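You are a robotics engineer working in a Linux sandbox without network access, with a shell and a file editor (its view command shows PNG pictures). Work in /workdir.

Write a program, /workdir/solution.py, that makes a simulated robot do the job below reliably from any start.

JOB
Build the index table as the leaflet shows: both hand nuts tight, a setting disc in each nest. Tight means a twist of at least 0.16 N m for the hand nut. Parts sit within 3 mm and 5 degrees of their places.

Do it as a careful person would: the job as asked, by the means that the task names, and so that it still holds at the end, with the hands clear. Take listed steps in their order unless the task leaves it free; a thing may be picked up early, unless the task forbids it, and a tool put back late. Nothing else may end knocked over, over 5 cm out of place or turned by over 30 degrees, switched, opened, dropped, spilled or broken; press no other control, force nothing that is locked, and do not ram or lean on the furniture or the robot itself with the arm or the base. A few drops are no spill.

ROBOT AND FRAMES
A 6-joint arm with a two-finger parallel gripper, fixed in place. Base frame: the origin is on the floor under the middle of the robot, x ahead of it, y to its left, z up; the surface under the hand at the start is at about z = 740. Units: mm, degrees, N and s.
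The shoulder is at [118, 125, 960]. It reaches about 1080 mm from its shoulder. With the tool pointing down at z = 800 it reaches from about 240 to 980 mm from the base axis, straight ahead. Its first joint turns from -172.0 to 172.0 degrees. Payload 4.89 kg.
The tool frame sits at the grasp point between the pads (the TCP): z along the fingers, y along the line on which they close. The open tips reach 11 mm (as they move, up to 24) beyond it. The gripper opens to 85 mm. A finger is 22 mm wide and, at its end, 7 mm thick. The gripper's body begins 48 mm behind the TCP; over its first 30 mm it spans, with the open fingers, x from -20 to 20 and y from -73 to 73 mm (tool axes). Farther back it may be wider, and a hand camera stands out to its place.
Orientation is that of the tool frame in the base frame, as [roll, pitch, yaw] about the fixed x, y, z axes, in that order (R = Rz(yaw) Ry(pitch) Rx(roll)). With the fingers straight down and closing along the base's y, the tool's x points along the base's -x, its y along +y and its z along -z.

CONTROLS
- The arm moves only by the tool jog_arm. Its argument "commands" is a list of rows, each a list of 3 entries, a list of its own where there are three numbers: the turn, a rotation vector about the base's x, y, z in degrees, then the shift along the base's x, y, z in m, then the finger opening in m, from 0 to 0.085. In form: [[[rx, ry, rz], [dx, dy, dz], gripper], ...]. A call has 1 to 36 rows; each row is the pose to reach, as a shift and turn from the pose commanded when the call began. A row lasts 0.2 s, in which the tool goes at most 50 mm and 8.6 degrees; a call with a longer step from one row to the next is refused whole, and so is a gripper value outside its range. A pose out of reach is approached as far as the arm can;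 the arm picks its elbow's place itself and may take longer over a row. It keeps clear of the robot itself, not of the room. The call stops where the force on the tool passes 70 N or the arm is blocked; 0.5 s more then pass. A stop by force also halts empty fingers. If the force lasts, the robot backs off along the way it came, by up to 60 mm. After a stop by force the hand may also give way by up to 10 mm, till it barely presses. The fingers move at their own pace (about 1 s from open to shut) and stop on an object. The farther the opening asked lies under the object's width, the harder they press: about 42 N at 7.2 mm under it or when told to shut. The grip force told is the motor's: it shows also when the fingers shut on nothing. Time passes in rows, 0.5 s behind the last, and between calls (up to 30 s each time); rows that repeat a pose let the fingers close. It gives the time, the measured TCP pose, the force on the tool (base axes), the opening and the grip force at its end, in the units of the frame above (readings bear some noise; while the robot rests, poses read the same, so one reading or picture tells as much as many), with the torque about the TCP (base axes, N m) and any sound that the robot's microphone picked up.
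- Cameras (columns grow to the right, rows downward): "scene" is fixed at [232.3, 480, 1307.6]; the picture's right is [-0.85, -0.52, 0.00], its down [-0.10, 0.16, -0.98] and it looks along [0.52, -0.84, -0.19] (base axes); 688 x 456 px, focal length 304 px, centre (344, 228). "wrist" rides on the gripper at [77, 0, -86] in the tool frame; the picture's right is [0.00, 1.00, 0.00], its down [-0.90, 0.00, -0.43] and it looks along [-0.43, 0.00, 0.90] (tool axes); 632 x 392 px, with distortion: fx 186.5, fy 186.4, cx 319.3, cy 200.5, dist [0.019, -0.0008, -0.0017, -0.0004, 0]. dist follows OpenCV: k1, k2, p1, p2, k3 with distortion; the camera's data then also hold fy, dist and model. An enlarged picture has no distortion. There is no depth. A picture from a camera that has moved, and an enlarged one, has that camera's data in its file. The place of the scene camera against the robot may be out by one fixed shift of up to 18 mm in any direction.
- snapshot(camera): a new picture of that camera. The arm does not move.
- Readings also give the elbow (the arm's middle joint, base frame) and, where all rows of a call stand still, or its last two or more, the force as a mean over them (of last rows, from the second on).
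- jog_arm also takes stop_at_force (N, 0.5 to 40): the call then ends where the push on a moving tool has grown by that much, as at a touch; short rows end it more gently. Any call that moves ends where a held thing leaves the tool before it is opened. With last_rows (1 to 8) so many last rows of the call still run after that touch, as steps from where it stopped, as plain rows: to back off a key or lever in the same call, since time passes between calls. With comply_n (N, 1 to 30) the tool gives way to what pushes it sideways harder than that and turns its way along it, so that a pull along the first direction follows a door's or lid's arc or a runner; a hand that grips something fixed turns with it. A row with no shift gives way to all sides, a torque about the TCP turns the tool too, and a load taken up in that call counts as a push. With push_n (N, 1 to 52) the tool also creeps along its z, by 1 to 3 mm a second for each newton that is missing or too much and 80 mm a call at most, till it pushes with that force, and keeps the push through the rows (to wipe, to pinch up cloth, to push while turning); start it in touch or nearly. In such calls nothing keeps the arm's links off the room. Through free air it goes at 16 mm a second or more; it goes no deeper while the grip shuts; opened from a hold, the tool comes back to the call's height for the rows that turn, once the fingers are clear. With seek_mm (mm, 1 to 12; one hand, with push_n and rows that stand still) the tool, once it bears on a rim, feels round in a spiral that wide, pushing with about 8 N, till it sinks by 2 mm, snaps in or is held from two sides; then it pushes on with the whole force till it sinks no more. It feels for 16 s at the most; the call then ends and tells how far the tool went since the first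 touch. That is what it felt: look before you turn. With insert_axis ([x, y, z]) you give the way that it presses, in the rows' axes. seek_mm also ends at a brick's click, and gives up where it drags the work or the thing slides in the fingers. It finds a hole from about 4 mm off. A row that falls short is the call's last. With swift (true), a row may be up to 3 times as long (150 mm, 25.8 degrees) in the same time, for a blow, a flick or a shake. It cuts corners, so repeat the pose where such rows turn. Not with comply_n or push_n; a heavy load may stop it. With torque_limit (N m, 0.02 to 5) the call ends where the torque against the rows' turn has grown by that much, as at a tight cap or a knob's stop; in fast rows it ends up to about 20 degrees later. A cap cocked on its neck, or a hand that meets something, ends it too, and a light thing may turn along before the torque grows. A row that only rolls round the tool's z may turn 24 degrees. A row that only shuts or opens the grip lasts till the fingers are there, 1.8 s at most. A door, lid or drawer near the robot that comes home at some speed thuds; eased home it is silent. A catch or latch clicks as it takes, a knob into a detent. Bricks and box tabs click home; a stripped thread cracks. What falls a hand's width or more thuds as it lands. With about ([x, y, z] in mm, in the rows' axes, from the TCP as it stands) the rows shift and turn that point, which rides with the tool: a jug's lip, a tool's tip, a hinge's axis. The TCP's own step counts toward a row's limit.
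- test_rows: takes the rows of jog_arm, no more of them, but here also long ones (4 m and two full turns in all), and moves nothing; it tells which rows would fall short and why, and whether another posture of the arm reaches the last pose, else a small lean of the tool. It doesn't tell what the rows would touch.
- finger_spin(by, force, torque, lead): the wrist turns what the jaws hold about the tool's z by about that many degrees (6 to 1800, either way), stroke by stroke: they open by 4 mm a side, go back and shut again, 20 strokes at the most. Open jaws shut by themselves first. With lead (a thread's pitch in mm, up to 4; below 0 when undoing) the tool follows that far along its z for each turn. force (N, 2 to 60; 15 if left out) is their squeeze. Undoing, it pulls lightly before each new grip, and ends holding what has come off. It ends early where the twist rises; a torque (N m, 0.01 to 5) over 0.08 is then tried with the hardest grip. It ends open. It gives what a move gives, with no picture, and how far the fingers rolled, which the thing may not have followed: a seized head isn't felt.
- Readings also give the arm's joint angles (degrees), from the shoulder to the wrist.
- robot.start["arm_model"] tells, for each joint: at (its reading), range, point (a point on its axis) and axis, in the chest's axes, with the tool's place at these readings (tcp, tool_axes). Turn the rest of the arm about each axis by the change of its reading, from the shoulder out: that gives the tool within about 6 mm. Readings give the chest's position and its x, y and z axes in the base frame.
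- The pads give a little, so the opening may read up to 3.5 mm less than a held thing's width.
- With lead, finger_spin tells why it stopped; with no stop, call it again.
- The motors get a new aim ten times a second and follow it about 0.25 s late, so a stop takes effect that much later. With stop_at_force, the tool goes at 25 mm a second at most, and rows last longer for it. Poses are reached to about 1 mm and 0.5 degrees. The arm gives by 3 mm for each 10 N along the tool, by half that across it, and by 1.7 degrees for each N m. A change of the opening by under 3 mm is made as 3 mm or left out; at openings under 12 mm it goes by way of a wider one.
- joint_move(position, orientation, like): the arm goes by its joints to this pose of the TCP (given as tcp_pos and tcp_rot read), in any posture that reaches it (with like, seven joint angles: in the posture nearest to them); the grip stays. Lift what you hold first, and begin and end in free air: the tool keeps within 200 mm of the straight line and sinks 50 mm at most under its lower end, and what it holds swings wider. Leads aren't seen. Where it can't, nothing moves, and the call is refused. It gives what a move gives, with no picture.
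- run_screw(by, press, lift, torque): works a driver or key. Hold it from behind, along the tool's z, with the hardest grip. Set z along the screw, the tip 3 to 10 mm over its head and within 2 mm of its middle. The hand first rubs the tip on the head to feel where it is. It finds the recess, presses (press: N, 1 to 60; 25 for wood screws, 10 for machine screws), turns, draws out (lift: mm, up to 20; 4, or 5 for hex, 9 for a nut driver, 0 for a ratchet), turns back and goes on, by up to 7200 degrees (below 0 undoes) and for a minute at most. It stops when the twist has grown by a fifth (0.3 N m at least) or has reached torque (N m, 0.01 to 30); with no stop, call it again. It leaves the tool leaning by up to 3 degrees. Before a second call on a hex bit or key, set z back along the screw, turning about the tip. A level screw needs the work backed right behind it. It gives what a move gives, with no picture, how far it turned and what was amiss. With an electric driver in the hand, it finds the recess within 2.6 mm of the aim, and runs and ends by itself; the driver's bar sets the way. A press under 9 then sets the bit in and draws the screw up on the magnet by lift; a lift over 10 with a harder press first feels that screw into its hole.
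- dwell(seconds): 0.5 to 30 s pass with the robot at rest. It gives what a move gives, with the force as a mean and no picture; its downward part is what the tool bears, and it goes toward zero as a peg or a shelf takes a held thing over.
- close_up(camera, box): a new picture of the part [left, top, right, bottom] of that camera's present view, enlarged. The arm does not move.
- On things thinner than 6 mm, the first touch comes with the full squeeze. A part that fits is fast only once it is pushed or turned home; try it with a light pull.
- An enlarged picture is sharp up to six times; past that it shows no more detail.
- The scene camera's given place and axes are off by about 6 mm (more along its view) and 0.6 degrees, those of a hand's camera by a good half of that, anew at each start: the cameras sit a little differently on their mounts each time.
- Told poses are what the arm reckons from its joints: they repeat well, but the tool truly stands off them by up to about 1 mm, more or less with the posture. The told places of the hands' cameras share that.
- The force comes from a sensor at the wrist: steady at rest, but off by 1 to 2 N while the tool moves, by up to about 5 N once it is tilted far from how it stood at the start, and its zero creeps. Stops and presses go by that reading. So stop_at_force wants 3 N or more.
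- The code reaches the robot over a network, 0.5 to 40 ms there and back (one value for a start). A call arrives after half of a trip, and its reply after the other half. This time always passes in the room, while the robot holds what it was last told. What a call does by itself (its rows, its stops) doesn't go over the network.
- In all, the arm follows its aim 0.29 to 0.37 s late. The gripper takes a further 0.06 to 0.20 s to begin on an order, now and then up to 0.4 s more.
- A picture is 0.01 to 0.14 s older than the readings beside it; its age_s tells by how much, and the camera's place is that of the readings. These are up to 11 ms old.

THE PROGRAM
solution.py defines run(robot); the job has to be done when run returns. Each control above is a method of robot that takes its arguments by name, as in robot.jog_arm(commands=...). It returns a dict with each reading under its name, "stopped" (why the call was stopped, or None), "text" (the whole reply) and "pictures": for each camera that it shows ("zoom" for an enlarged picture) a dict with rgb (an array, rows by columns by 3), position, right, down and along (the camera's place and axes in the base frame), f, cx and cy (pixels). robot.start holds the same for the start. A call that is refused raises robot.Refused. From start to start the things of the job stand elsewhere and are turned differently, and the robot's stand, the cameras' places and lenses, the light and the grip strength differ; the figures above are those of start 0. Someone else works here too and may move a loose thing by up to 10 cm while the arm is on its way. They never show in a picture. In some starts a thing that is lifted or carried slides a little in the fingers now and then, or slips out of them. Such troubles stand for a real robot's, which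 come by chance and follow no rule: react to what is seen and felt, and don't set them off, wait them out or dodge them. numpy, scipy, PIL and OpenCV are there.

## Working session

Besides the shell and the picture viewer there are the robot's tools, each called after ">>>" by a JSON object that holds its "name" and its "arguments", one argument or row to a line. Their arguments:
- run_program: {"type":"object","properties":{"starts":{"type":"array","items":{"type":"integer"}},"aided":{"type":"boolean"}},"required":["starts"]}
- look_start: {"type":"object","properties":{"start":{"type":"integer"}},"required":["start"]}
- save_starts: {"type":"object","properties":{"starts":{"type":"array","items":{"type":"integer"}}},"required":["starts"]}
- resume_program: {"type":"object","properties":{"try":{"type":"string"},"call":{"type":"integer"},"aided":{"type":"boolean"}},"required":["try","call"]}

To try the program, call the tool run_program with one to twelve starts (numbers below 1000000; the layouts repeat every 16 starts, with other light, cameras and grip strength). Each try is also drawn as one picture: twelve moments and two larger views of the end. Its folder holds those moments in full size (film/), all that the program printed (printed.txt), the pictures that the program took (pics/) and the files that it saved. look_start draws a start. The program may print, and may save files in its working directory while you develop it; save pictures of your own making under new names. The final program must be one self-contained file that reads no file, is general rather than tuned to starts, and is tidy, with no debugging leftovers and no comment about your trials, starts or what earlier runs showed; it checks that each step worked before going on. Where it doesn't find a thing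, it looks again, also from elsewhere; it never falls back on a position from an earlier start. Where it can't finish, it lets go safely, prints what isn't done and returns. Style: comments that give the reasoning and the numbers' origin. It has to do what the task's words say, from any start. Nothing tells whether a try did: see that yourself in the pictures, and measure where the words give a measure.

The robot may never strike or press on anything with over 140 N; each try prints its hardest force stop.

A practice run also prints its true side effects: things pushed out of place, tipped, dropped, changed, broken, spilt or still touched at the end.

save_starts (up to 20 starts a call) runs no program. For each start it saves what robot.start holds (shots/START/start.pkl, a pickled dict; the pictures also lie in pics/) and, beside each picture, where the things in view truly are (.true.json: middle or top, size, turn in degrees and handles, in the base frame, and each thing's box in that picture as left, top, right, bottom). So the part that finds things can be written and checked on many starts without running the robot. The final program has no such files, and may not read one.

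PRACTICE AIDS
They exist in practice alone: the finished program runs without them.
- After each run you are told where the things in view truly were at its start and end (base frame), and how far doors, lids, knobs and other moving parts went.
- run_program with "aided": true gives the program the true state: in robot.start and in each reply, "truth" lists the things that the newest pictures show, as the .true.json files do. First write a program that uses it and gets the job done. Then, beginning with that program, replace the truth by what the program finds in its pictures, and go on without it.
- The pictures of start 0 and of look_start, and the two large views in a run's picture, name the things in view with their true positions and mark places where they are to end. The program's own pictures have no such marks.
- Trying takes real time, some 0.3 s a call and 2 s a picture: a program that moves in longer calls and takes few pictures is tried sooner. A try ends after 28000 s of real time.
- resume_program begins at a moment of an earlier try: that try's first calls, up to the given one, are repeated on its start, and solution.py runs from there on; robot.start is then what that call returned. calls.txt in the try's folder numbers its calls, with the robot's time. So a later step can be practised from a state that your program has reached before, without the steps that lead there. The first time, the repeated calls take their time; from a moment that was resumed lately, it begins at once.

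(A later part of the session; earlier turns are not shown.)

```bash
cd /workdir; cat src/e_job.py src/z_dev.py
```

```text
# ---------------------------------------------------------------------------- the steps

HOVER = 55.0          # the TCP's height over a thing's top for a close picture
PALM = 48.0           # the gripper's body begins this far behind the TCP
TIGHT = 0.26          # well over the 0.16 N m asked for, and still light finger work
THREAD = 14.0         # length of the thread above each post's shoulder


@dataclass
class Grip:
    """How a thing lies in the hand."""
    thing: Thing
    offset: np.ndarray      # its foot in the tool frame
    spin: float             # its yaw less the hand's
    lean: float             # the hand's lean at which it is level

    def foot(self, hand):
        return hand.tcp + hand.axes @ self.offset

    def hand_at(self, foot, yaw):
        hand = Hand(foot, yaw, self.lean)
        return hand.moved(-hand.axes @ self.offset)


def planned_grip(thing, yaw, lean):
    kind = thing.kind
    if lean == 0:
        return Grip(thing, (kind.tips + fingertip(kind.width)) * UP, thing.pose[3] - yaw, 0.0)
    # Leaning, the tips' lower corner goes deepest; the pads touch the part 6 mm along the tips from it.
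    tips = (kind.tips if kind.width < kind.radius or kind is NUT else 2.5) + 6 * np.sin(np.radians(lean))
    offset = np.array([-5, 0, fingertip(kind.width)]) - tips * Hand(None, yaw, lean).axes[2]
    return Grip(thing, offset, thing.pose[3] - yaw, lean)


def jaws(kind, play):
    return min(85.0, kind.width + play)


class Job:
    def __init__(self, robot):
        self.arm = Arm(robot)
        self.bench = Bench(self.arm)
        self.grip = None

    def first(self, kind):
        return next(t for t in self.bench.built if t.kind is kind)

    def on_post(self, post, height):
        bed = self.bench.bed
        return level(bed.at(np.r_[post[:2], height]), bed.pose[3])

    def look_at(self, thing, margin):
        kind = thing.kind
        return self.arm.look_at(thing.at(0.6 * kind.height * UP), max(kind.radius, kind.height / 2 + 10) + margin)

    def held(self):
        """The held thing, with its pose as the arm's reading and the grip tell it."""
        grip, axes = self.grip, self.arm.axes
        turned = axes @ Hand(None, -grip.spin, grip.lean).axes.T
        yaw = bearing(turned[:, 0])
        grip.thing.pose = np.r_[self.arm.tcp + axes @ grip.offset, yaw, turn_of(turned @ turn(-yaw * UP))[:2]]
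        return grip.thing

    def note_grip(self, thing, pose):
        axes = self.arm.axes
        lean = np.degrees(np.arcsin(attitude(pose)[:, 2] @ axes[:, 0]))
        self.grip = Grip(thing, (pose[:3] - self.arm.tcp) @ axes, pose[3] - bearing(axes[:, 1]) - 90, lean)

    # ---- choosing how to hold a part

    def unease(self, hand, opening, cloud):
        """What speaks against a pose: little clearance above all, then a wound-up wrist."""
        if not hand.reachable():
            return np.inf
        gap = self.bench.clearance(hand, opening, cloud)
        return max(0, 25 - gap) + 5 * max(0, 6 - gap) + abs(hand.posture()[2]) / 40

    def placing(self, grip, seat, cloud):
        """The best hand yaw to set a part down with, and what speaks against it."""
        kind = grip.thing.kind
        period = kind.period if kind.period > 45 else 15        # nuts and round parts may sit at any yaw
        yaws = seat[3] - grip.spin + np.arange(0, 360, period)
        costs = [self.unease(grip.hand_at(seat[:3], yaw), jaws(kind, 12), cloud) for yaw in yaws]
        if kind is PULLEY:      # the camera has to see the driver's nose, and the wrist needs a quarter turn in hand
            costs += (np.abs(wrap(yaws - seat[3])) + 5 * np.maximum(0, np.abs(
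                [grip.hand_at(seat[:3], yaw).posture()[2] for yaw in yaws]) - 110)) / 10
        return yaws[np.argmin(costs)], min(costs)

    def choose_grip(self, thing, seat=None):
        """The best grip that the arm reaches, upright if it can be.  Returns the hand's yaw and the grip."""
        kind, cloud = thing.kind, self.bench.cloud(but=thing)
        # The pads lie best on two lobes of a nut.
        yaws = thing.pose[3] + 22.5 + np.arange(0, 360, 45 if kind is NUT else 7.5)
        for lean in (0, 10, 15, 20, 25, 30, 35, 40, 45):
            options = []
            for yaw in yaws:
                grip = planned_grip(thing, yaw, lean)
                hand = grip.hand_at(thing.pose[:3], yaw)
                if hand.moved((HOVER + 15) * UP).reachable():
                    cost = self.unease(hand, jaws(kind, 18), cloud) + abs(self.arm.hand.turn_to(hand)) / 200
                    if seat is not None and kind.period > 45 and lean == 0:
                        cost += self.placing(grip, seat, cloud)[1]
                    options.append((cost, yaw, grip))
            cost, yaw, grip = min(options, key=lambda o: o[0], default=(np.inf, 0, None))
            if cost < np.inf:
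                return yaw, grip
        raise GiveUp(f"the {kind.name} lies out of reach")

    # ---- picking up

    def pick(self, thing, seat):
        arm, bench, kind = self.arm, self.bench, thing.kind
        yaw, grip = self.choose_grip(thing, seat)
        arm.opening = 85.0
        hand = grip.hand_at(thing.pose[:3], yaw)
        bench.travel(hand.moved((thing.pose[2] + kind.height + HOVER - hand.tcp[2]) * UP), floor=40)
        high = self.look_at(thing, 20)
        pose, share = locate(high, kind, thing.pose, 15, solids=bench.solids(but=thing))
        if share < FOUND:
            raise Setback(f"the {kind.name} isn't where it was")
        thing.pose = pose
        if kind.period:
            yaw += wrap(pose[3] - grip.spin - yaw, kind.period)
        hand = grip.hand_at(pose[:3], yaw)
        arm.opening = jaws(kind, 18)
        arm.move(hand.moved((kind.height - kind.tips + 12) * UP), step=15, rest=2)
        if not arm.feel(hand, 7):
            raise Setback(f"the fingers met something beside the {kind.name}")
        low = self.look_at(thing, 8)
        pose, share = locate(low, kind, thing.pose, 4, [0], bench.solids(but=thing))
        if share < FOUND or apart(pose, thing.pose) > 3:
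            raise Setback(f"the {kind.name} has moved")
        # The two lines of sight cross at the part's true height, and so at its true place.
        thing.pose, share = fit([high, low], kind, (pose + thing.pose) / 2, [3, 3, 2, 3 * bool(kind.period), 0, 0],
                                (0.8, 0.5, 0.35), bench.solids(but=thing))
        arm.set_opening(0.0)
        if abs(arm.width - kind.width) > 3:
            raise Setback(f"the grip on the {kind.name} failed")
        arm.holding = kind.width
        self.note_grip(thing, thing.pose)
        self.grip.offset[1] = 0       # the fingers centre it

    def carry(self, foot, yaw):
        floor = 10 + max(t.kind.height for t in self.bench.loose)     # any of them may have been moved into the way
        self.bench.travel(self.grip.hand_at(foot, yaw), self.grip, floor)

    def release(self):
        arm, thing = self.arm, self.held()
        arm.set_opening(jaws(thing.kind, 12))
        self.grip = None
        return thing

    def bring_near(self):
        """Sets a part that could only be reached leaning down where it can be gripped upright."""
        grip = self.grip
        spot, cloud = self.bench.free_spot(grip.thing), self.bench.cloud(but=grip.thing)
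        yaw = min(self.arm.hand.yaw + np.arange(-180, 180, 15), key=lambda yaw: self.unease(
            grip.hand_at(spot, yaw), jaws(grip.thing.kind, 12), cloud) + abs(self.arm.hand.turn_to(grip.hand_at(spot, yaw))) / 10)
        self.carry(spot + 28 * UP, yaw)
        self.arm.feel(grip.hand_at(spot - 3 * UP, yaw), 5)
        if self.held().pose[2] > spot[2] + 6:
            raise Setback("the spot for setting down isn't free")
        thing = self.release()
        thing.pose = level(np.r_[thing.pose[:2], spot[2]], thing.pose[3])

    # ---- putting on

    def check_grip(self):
        """Measures the held part, which may have slid in the fingers."""
        thing = self.held()
        view = self.look_at(thing, 10)
        pose, share = locate(view, thing.kind, thing.pose, 8, np.arange(-8, 9, 2))
        if share < FOUND:
            raise Setback(f"the {thing.kind.name} lies askew in the fingers")
        self.note_grip(thing, pose)

    def check_bed(self):
        """Makes sure that the bed still stands where it did."""
        bench = self.bench
        view = self.arm.look_at(bench.bed.at(BED_TOP * UP), 150)
        self.held()
        pose, share = fit([view], BED, bench.bed.pose, [2, 2, 0, 1, 0, 0], (2, 1.2, 0.8), bench.solids(but=bench.bed))

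    def lower(self, foot, yaw, force=6.0):
        """Lowers the held part to 2.5 mm under a height, or until it bears.  Returns how far above it the foot is."""
        self.arm.feel(self.grip.hand_at(foot - 2.5 * UP, yaw), force)
        return self.held().pose[2] - foot[2]

    def thread_on(self, seat, entry, yaw, rest=0.0):
        """Gets the held part onto its post or peg or into its nest, whose top is at height `entry`.
        It is lowered to `rest` over its seat; returns how far above the seat it came to bear."""
        over = np.r_[seat[:2], entry + 3]
        for shift in (np.zeros(3), *(1.2 * heading(yaw + np.array([0, 180, 90, 270]))), *(2.2 * heading(yaw + np.arange(0, 360, 60)))):
            self.arm.move(self.grip.hand_at(over + shift, yaw), step=15)
            gap = self.lower(seat[:3] + shift + rest * UP, yaw) + rest
            if seat[2] + gap < entry - 2 or gap < 2.2:
                return gap
            self.arm.move(self.arm.hand.moved(4 * UP), rest=0)
        raise Setback(f"the {self.grip.thing.kind.name} didn't go on")

    def rock_home(self, seat, yaw, gap, step):
        """Tries yaws to either side until a wheel drops past the lock disc or over the square."""
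        for k in (1, -1, 2, -2, 3, -3, 4, -4):
            if gap < 3:
                return
            self.arm.move(self.grip.hand_at(seat[:3] + (gap + 2) * UP, yaw + k * step), rest=0)
            gap = self.lower(seat[:3], yaw + k * step)
        if gap >= 3:
            raise Setback(f"the {self.grip.thing.kind.name} didn't go home")

    def key_pulley(self, seat, gap):
        """The pulley's square socket can't be seen, so it is turned under a light push until it drops."""
        arm, first = self.arm, gap
        way = 1 if arm.hand.posture()[2] > 0 else -1
        for _ in range(24):
            if gap < 2.5:
                return
            if gap < first - 1.5:       # on the square's lead-in it takes the driver along, so it is rocked instead
                way = -way
            arm.follow([arm.hand.moved(yaw=7.5 * way)], turn_step=1.3, rest=0, push_n=4)
            gap = self.held().pose[2] - seat[2]
            if abs(arm.hand.posture()[2]) > 160:
                way = 1 if arm.hand.posture()[2] > 0 else -1
        raise Setback("the pulley didn't drop onto its square")

    def aim_driver(self):
        """Turns the driver by the held pulley until its pin points to the stripe."""
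        arm, bench, driver = self.arm, self.bench, self.first(DRIVER)
        for _ in range(7):
            self.held()
            view = arm.look_at(driver.at(np.array([20, 0, 15])), 85)
            pose, share = locate(view, DRIVER, driver.pose, 0, np.arange(-40, 41, 1.5), bench.solids(but=driver))
            if share < FOUND:
                return
            driver.pose[3] = pose[3]
            error = wrap(pose[3] - bench.bed.pose[3])
            if abs(error) < 1.2:
                return
            arm.follow([arm.hand.moved(yaw=-error)], turn_step=3)

    def tighten(self, seat):
        """Runs the nut down in strokes of seven lobes, so that each new grip finds the lobes as they were."""
        arm = self.arm
        arm.holding = None
        for _ in range(16):
            hand = arm.hand
            gap = self.held().pose[2] - seat[2]
            stroke = 45 * ((165 - hand.posture()[2]) // 45)
            # A torque stop comes a row late, so the last turns are slow.
            ran = arm.follow([hand.moved(yaw=-stroke)], turn_step=22.6 if gap > 3 else 11.3, rest=0, push_n=4, torque_limit=0.1)
            if not ran and self.pull_tight():
                if self.held().pose[2] - seat[2] > 3:
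                    raise GiveUp("the nut binds before it is home")
                return
            arm.set_opening(jaws(NUT, 13))
            hand = arm.hand
            arm.follow([hand.moved(yaw=45 * ((165 + hand.posture()[2]) // 45))], turn_step=22.6, rest=0)
            arm.set_opening(0.0)
            if abs(arm.width - NUT.width) > 3.5:
                raise Setback("the nut came off its post")
        raise GiveUp("the nut doesn't get tight")

    def pull_tight(self):
        """Turns on in small steps until the twist is there, as far as the wrist goes."""
        arm = self.arm
        for _ in range(20):
            if arm.hand.posture()[2] > 169:
                break
            arm.follow([arm.hand.moved(yaw=-3)], rest=2)
            if arm.reading["wrist_torque"][2] > TIGHT:
                return True
        return False

    def inspect(self, thing, seat):
        """Looks at a part that has been let go of; it has to lie on its seat."""
        arm, bench, kind = self.arm, self.bench, thing.kind
        hand = arm.hand
        tip = self.bench.bed.pose[2] + STAR_POST[2]
        arm.move(hand.moved((max(seat[2] + kind.height + HOVER, tip + 40) - hand.tcp[2]) * UP), step=25, rest=0)
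        arm.opening = 85.0
        arm.follow([arm.hand], rest=2)
        thing.pose = seat.copy()
        view = self.look_at(thing, 10)
        pose, share = locate(view, kind, seat, 5, None if kind is NUT else np.arange(-12, 13, 1.5), bench.solids(but=thing))
        # A part that rides 3 mm high seems 1.4 mm off, as the camera looks at a slant.
        if share < FOUND or apart(pose, seat) > 1.4:
            raise Setback(f"the {kind.name} doesn't sit right")
        thing.pose[3] = pose[3]

    def put_on(self, kind, seat_of, entry_over):
        """One step of the leaflet.  `seat_of` gives the part's pose at the end; what it goes onto stands `entry_over` higher."""
        arm, bench = self.arm, self.bench
        thing = bench.nearest(kind, self.unsure)
        self.unsure = False
        self.pick(thing, seat_of())
        if self.grip.lean > 5:
            self.bring_near()
            self.pick(thing, seat_of())
        seat = seat_of()
        yaw, _ = self.placing(self.grip, seat, bench.cloud(but=thing))
        self.carry(seat[:3] + (entry_over + 14) * UP, yaw)
        self.check_bed()
        self.check_grip()
        if kind.period > 45:
            yaw += wrap(seat[3] - self.grip.spin - yaw, kind.period)
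        # The palm would meet the post before a bush is down, so the bush slides the last few mm.
        palm_room = self.grip.offset[2] + PALM - entry_over
        rest = max(0.0, 5 - palm_room)
        gap = self.thread_on(seat, seat[2] + entry_over, yaw, rest)
        if kind is PULLEY:
            self.key_pulley(seat, gap)
            self.aim_driver()
        elif kind is NUT:
            self.tighten(seat)
        elif kind in (STAR, DIAL):
            self.rock_home(seat, yaw, gap, 0.8 if kind is STAR else 2.0)
        elif gap > rest + 3:
            raise Setback(f"the {kind.name} stuck on the way down")
        self.release()
        self.inspect(thing, seat)
        bench.loose.remove(thing)
        bench.built.append(thing)

    def steps(self):
        """The leaflet's steps: name, kind, seat, and the height over the seat at which the part goes on."""
        def on_post(name, kind, post, height):
            return name, kind, lambda: self.on_post(post, height), post[2] - height

        def on_peg(k):
            return lambda: level(self.first(DIAL).at(PEG_CIRCLE * heading(CORNERS[k]) + 8 * UP))

        def in_nest(k):
            return lambda: [t for t in self.bench.built if t.kind is NEST][k].pose + level(12 * UP)

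        # Each seat's height is the sum of what lies under it; the nuts bear on the posts' shoulders.
        return [on_post("tall bush", TALL_BUSH, STAR_POST, BED_TOP), on_post("short bush", SHORT_BUSH, DRIVER_POST, BED_TOP),
                on_post("driver wheel", DRIVER, DRIVER_POST, 26), on_post("star wheel", STAR, STAR_POST, 32),
                on_post("toothed pulley", PULLEY, DRIVER_POST, 58),
                on_post("hand nut on the driver post", NUT, DRIVER_POST, DRIVER_POST[2] - THREAD),
                on_post("dial plate", DIAL, STAR_POST, 57),
                on_post("hand nut on the star post", NUT, STAR_POST, STAR_POST[2] - THREAD),
                *[(f"disc nest {k + 1}", NEST, on_peg(k), 8) for k in range(4)],
                *[(f"setting disc {k + 1}", DISC, in_nest(k), 4) for k in range(4)]]

    def build(self):
        self.unsure = False
        self.bench.begin()
        for name, *step in self.steps():
            for attempt in range(5):
                try:
                    self.put_on(*step)
                    print(f"{name}: done")
                    break
                except Setback as setback:
                    print(f"{name}: {setback}")
                    if self.arm.holding or 'sit right' in str(setback):
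                        raise GiveUp(str(setback))
                    self.grip, self.unsure = None, True
                    self.arm.set_opening(max(self.arm.width, 45))
            else:
                raise GiveUp(name)
        self.bench.rise()


def run(robot):
    try:
        Job(robot).build()
    except GiveUp as reason:
        print("Not done:", reason)


# ---- development logging
import pickle as _pk, sys as _sys, traceback as _tb
np.set_printoptions(precision=2, suppress=True, linewidth=200)
_LOG = open('dev.txt', 'w', buffering=1); _V = []; _N = [0]
def _log(*a): print(*a, file=_LOG)
_print = print
def print(*a, **k):
    _print(*a, **k)
    if 'file' not in k: _print('>>>', *a, file=_LOG)
def _who():
    f = _sys._getframe(2); n = []
    while f and len(n) < 2:
        if f.f_code.co_name not in ('follow', 'move', 'feel', 'look_at', 'enlarge', '_send', '_enl', '_loc', '<lambda>', 'locate'): n.append(f.f_code.co_name)
        f = f.f_back
    return '<'.join(n)
_s0 = Arm.send
def _send(self, hands, **o):
    _N[0] += 1
    try: return _s0(self, hands, **o)
    finally:
        r = self.reading; h = hands[-1]
        _log('#%d t=%.1f %s n=%d p=%s y=%.1f l=%.1f e=%s r=%s F=%s T=%s w=%.1f %s %s' % (_N[0], r['time_s'], _who(), len(hands), np.round(self.tcp, 1), wrap(h.yaw), h.lean, np.round(self.tcp - h.tcp, 1), np.round(turn_of(self.axes @ h.axes.T), 1), r['contact_force'], r['wrist_torque'], r['gripper_width'], (r['stopped'] or '')[8:60], [l for l in r['text'].split('\n') if 'sound' in l.lower() or 'heard' in l.lower()] or ''))
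Arm.send = _send
_e0 = Arm.enlarge
def _enl(self, box):
    _N[0] += 1; v = _e0(self, box); v.n = _N[0]; _V.append((_N[0], _who(), v.tcp, v.tool, v.opening, self.mount.copy())); _log('#%d picture %s' % (_N[0], _who())); return v
Arm.enlarge = _enl
_f0 = fit; _F = []
def fit(views, kind, pose, spread, windows, solids=()):
    x, q = _f0(views, kind, pose, spread, windows, solids)
    c = _sys._getframe(1).f_code.co_name
    if c not in ('locate', 'find_bed'):
        _log('   fit', c, kind.name, 'q=%.2f' % q, 'x', x, 'd', x - pose); _F.append((getattr(views[-1], 'n', 0), kind.name, np.array(pose), x, q, list(solids)))
    return x, q
_l0 = locate
def locate(view, kind, pose, reach, yaws=None, solids=()):
    x, q = _l0(view, kind, pose, reach, yaws, solids)
    c = _sys._getframe(1).f_code.co_name
    if c != 'take_stock':
        f, qf = _f0([view], kind, x, [5, 5, 5, 5 * bool(kind.period), 5, 5], (.8, .5, .35, .35), solids)
        _log('   locate', c, kind.name, 'q=%.2f' % q, 'x', x, 'd', (x - pose)[:4], 'free q=%.2f' % qf, f - x); _F.append((view.n, kind.name, np.array(pose), x, q, list(solids)))
    return x, q
_t0 = Bench.take_stock
def _ts(self, views):
    _t0(self, views); _log('   stock', [(t.kind.name, *np.round(t.pose[:2]).tolist()) for t in self.loose])
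    cv2.imwrite('map%d.png' % _N[0], np.dstack([np.uint8(self.bare) * 200, np.uint8(np.clip(self.room, 0, 255)), np.uint8(self.room < 0) * 255]))
Bench.take_stock = _ts
_r0 = run
def run(robot):
    try: _r0(robot)
    finally: _pk.dump((_V, _F), open('views.pkl', 'wb'))
```

>>> {"name": "run_program", "arguments": {
  "starts": [0,3,5]
}}

```text
start 0: the program crashed; ended at 171 s after 105 calls; force stops 0; side effects: none; picture: runs/015_start0/film.png
truly, at the start (base frame, mm): bed plate middle [569.0, -499.0, 788.0], turned -135.0 degrees; short bush middle [418.0, -468.0, 745.0], turned -4.0 degrees; tall bush middle [525.0, -370.0, 748.0], turned 145.0 degrees; driver wheel middle [278.0, -668.0, 759.0], turned -130.0 degrees; star wheel middle [420.0, -814.0, 755.0], turned -38.0 degrees; toothed pulley middle [619.0, -663.0, 750.0], turned -164.0 degrees; dial plate middle [714.0, -206.0, 753.0], turned -17.0 degrees; disc nest middle [924.0, -320.0, 748.0], turned -65.0 degrees; setting disc middle [179.0, -769.0, 746.0], turned 38.0 degrees; disc nest middle [909.0, -84.0, 748.0], turned -22.0 degrees; setting disc middle [461.0, -954.0, 746.0], turned 161.0 degrees; disc nest middle [949.0, -184.0, 748.0], turned -151.0 degrees; setting disc middle [205.0, -879.0, 746.0], turned -129.0 degrees; disc nest middle [937.0, -499.0, 748.0], turned -10.0 degrees; setting disc middle [361.0, -943.0, 746.0], turned 30.0 degrees; hand nut middle [459.0, -420.0, 750.0], turned 65.0 degrees
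truly, at the end (base frame, mm): bed plate middle [569.0, -499.0, 788.0], turned -135.0 degrees; driver wheel middle [528.0, -544.0, 786.0], turned -122.0 degrees; star wheel middle [608.0, -459.0, 788.0], turned -45.0 degrees; dial plate middle [714.0, -206.0, 753.0], turned -17.0 degrees; disc nest middle [924.0, -320.0, 748.0], turned -65.0 degrees; disc nest middle [909.0, -84.0, 748.0], turned -22.0 degrees; setting disc middle [461.0, -954.0, 746.0], turned 161.0 degrees; disc nest middle [949.0, -184.0, 748.0], turned -151.0 degrees; disc nest middle [937.0, -499.0, 748.0], turned -10.0 degrees; setting disc middle [361.0, -943.0, 746.0], turned 30.0 degrees; hand nut middle [500.0, -349.0, 750.0], turned 66.0 degrees; hand nut middle [777.0, -494.0, 750.0], turned -157.0 degrees; leaflet middle [754.0, -765.0, 873.0], turned -139.0 degrees
tall bush: done
short bush: done
driver wheel: done
star wheel: done
toothed pulley: done
hand nut on the driver post: the hand nut isn't where it was
Traceback (most recent call last):
  File "solution.py", line 1153, in build
    self.put_on(*step)
    ~~~~~~~~~~~^^^^^^^
  File "solution.py", line 1097, in put_on
    self.pick(thing, seat_of())
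    ~~~~~~~~~^^^^^^^^^^^^^^^^^^
  File "solution.py", line 922, in pick
    raise Setback(f"the {kind.name} isn't where it was")
<run_path>.Setback: the hand nut isn't where it was

During handling of the above exception, another exception occurred:

Traceback (most recent call last):
  File "solution.py", line 1223, in run
    try: _r0(robot)
         ~~~^^^^^^^
  File "solution.py", line 1169, in run
    Job(robot).build()
    ~~~~~~~~~~~~~~~~^^
  File "solution.py", line 1161, in build
    self.arm.set_opening(max(self.arm.width, 45))
    ~~~~~~~~~~~~~~~~~~~~^^^^^^^^^^^^^^^^^^^^^^^^^
  File "solution.py", line 586, in set_opening
    self.send([self.hand])
    ~~~~~~~~~^^^^^^^^^^^^^
  File "solution.py", line 1192, in _send
    try: return _s0(self, hands, **o)
                ~~~^^^^^^^^^^^^^^^^^^
  File "solution.py", line 544, in send
    self.reading = self.robot.jog_arm(commands=rows, **options)
                   ~~~~~~~~~~~~~~~~~~^^^^^^^^^^^^^^^^^^^^^^^^^^
Refused: 0.0852 is not a number from 0 to 0.085

start 3: the program ran to its end; ended at 642 s after 393 calls; force stops 0; side effects: none; picture: runs/015_start3/film.png
truly, at the start (base frame, mm): bed plate middle [457.0, -428.0, 788.0], turned 51.0 degrees; short bush middle [416.0, -691.0, 745.0], turned -128.0 degrees; tall bush middle [357.0, -297.0, 748.0], turned -44.0 degrees; driver wheel middle [228.0, -561.0, 759.0], turned 134.0 degrees; star wheel middle [296.0, -727.0, 755.0], turned 55.0 degrees; toothed pulley middle [629.0, -447.0, 750.0], turned 46.0 degrees; dial plate middle [612.0, -189.0, 753.0], turned -133.0 degrees; disc nest middle [665.0, -339.0, 748.0], turned -122.0 degrees; setting disc middle [148.0, -763.0, 746.0], turned -26.0 degrees; disc nest middle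 [907.0, -206.0, 748.0], turned 18.0 degrees; setting disc middle [157.0, -908.0, 746.0], turned 131.0 degrees; disc nest middle [750.0, -410.0, 748.0], turned -18.0 degrees; setting disc middle [280.0, -899.0, 746.0], turned -9.0 degrees; disc nest middle [766.0, -120.0, 748.0], turned 162.0 degrees; setting disc middle [99.0, -594.0, 746.0], turned 98.0 degrees; hand nut middle [252.0, -387.0, 750.0], turned -139.0 degrees
truly, at the end (base frame, mm): bed plate middle [457.0, -428.0, 788.0], turned 51.0 degrees; driver wheel middle [496.0, -381.0, 786.0], turned 50.0 degrees; star wheel middle [422.0, -471.0, 788.0], turned 50.0 degrees; toothed pulley middle [489.0, -390.0, 808.0], turned -38.0 degrees; dial plate middle [422.0, -470.0, 810.0], turned -130.0 degrees; disc nest middle [417.0, -419.0, 813.0], turned -153.0 degrees; setting disc middle [370.0, -475.0, 823.0], turned 48.0 degrees; disc nest middle [474.0, -466.0, 813.0], turned 33.0 degrees; setting disc middle [473.0, -466.0, 823.0], turned -154.0 degrees; disc nest middle [370.0, -475.0, 813.0], turned 11.0 degrees; setting disc middle [427.0, -522.0, 823.0], turned 5.0 degrees; disc nest middle [426.0, -522.0, 813.0], turned 117.0 degrees; setting disc middle [418.0, -419.0, 823.0], turned 127.0 degrees; hand nut middle [422.0, -470.0, 834.0], turned -126.0 degrees; hand nut middle [489.0, -389.0, 829.0], turned -32.0 degrees; leaflet middle [637.0, -717.0, 873.0], turned -127.0 degrees
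tall bush: done
short bush: done
driver wheel: done
star wheel: done
toothed pulley: done
hand nut on the driver post: done
dial plate: done
hand nut on the star post: done
disc nest 1: done
disc nest 2: done
disc nest 3: done
disc nest 4: done
setting disc 1: done
setting disc 2: done
setting disc 3: done
setting disc 4: done

start 5: the program crashed; ended at 49 s after 25 calls; force stops 0; side effects: none; picture: runs/015_start5/film.png
truly, at the start (base frame, mm): bed plate middle [475.0, -542.0, 788.0], turned -130.0 degrees; short bush middle [470.0, -718.0, 745.0], turned -26.0 degrees; tall bush middle [397.0, -395.0, 748.0], turned 116.0 degrees; driver wheel middle [132.0, -655.0, 759.0], turned -21.0 degrees; star wheel middle [352.0, -772.0, 755.0], turned -130.0 degrees; toothed pulley middle [347.0, -421.0, 750.0], turned 44.0 degrees; dial plate middle [581.0, -257.0, 753.0], turned -129.0 degrees; disc nest middle [778.0, -123.0, 748.0], turned -74.0 degrees; setting disc middle [56.0, -802.0, 746.0], turned -84.0 degrees; disc nest middle [804.0, -480.0, 748.0], turned -24.0 degrees; setting disc middle [219.0, -802.0, 746.0], turned -126.0 degrees; disc nest middle [758.0, -301.0, 748.0], turned 61.0 degrees; setting disc middle [382.0, -968.0, 746.0], turned 60.0 degrees; disc nest middle [703.0, -423.0, 748.0], turned -42.0 degrees; setting disc middle [292.0, -929.0, 746.0], turned -154.0 degrees; hand nut middle [206.0, -519.0, 750.0], turned 133.0 degrees
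truly, at the end (base frame, mm): bed plate middle [475.0, -542.0, 788.0], turned -130.0 degrees; short bush middle [470.0, -718.0, 745.0], turned -26.0 degrees; tall bush middle [371.0, -487.0, 748.0], turned 110.0 degrees; driver wheel middle [132.0, -655.0, 759.0], turned -21.0 degrees; star wheel middle [352.0, -772.0, 755.0], turned -130.0 degrees; toothed pulley middle [347.0, -421.0, 750.0], turned 44.0 degrees; dial plate middle [581.0, -257.0, 753.0], turned -129.0 degrees; disc nest middle [778.0, -123.0, 748.0], turned -74.0 degrees; disc nest middle [804.0, -480.0, 748.0], turned -24.0 degrees; setting disc middle [219.0, -802.0, 746.0], turned -126.0 degrees; disc nest middle [758.0, -301.0, 748.0], turned 61.0 degrees; setting disc middle [382.0, -968.0, 746.0], turned 60.0 degrees; disc nest middle [703.0, -423.0, 748.0], turned -42.0 degrees; hand nut middle [206.0, -519.0, 750.0], turned 133.0 degrees; hand nut middle [282.0, -453.0, 750.0], turned -27.0 degrees
tall bush: the tall bush isn't where it was
Traceback (most recent call last):
  File "solution.py", line 1153, in build
    self.put_on(*step)
    ~~~~~~~~~~~^^^^^^^
  File "solution.py", line 1097, in put_on
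    self.pick(thing, seat_of())
    ~~~~~~~~~^^^^^^^^^^^^^^^^^^
  File "solution.py", line 922, in pick
    raise Setback(f"the {kind.name} isn't where it was")
<run_path>.Setback: the tall bush isn't where it was

During handling of the above exception, another exception occurred:

Traceback (most recent call last):
  File "solution.py", line 1223, in run
    try: _r0(robot)
         ~~~^^^^^^^
  File "solution.py", line 1169, in run
    Job(robot).build()
    ~~~~~~~~~~~~~~~~^^
  File "solution.py", line 1161, in build
    self.arm.set_opening(max(self.arm.width, 45))
    ~~~~~~~~~~~~~~~~~~~~^^^^^^^^^^^^^^^^^^^^^^^^^
  File "solution.py", line 586, in set_opening
    self.send([self.hand])
    ~~~~~~~~~^^^^^^^^^^^^^
  File "solution.py", line 1192, in _send
    try: return _s0(self, hands, **o)
                ~~~^^^^^^^^^^^^^^^^^^
  File "solution.py", line 544, in send
    self.reading = self.robot.jog_arm(commands=rows, **options)
                   ~~~~~~~~~~~~~~~~~~^^^^^^^^^^^^^^^^^^^^^^^^^^
Refused: 0.0851 is not a number from 0 to 0.085
```

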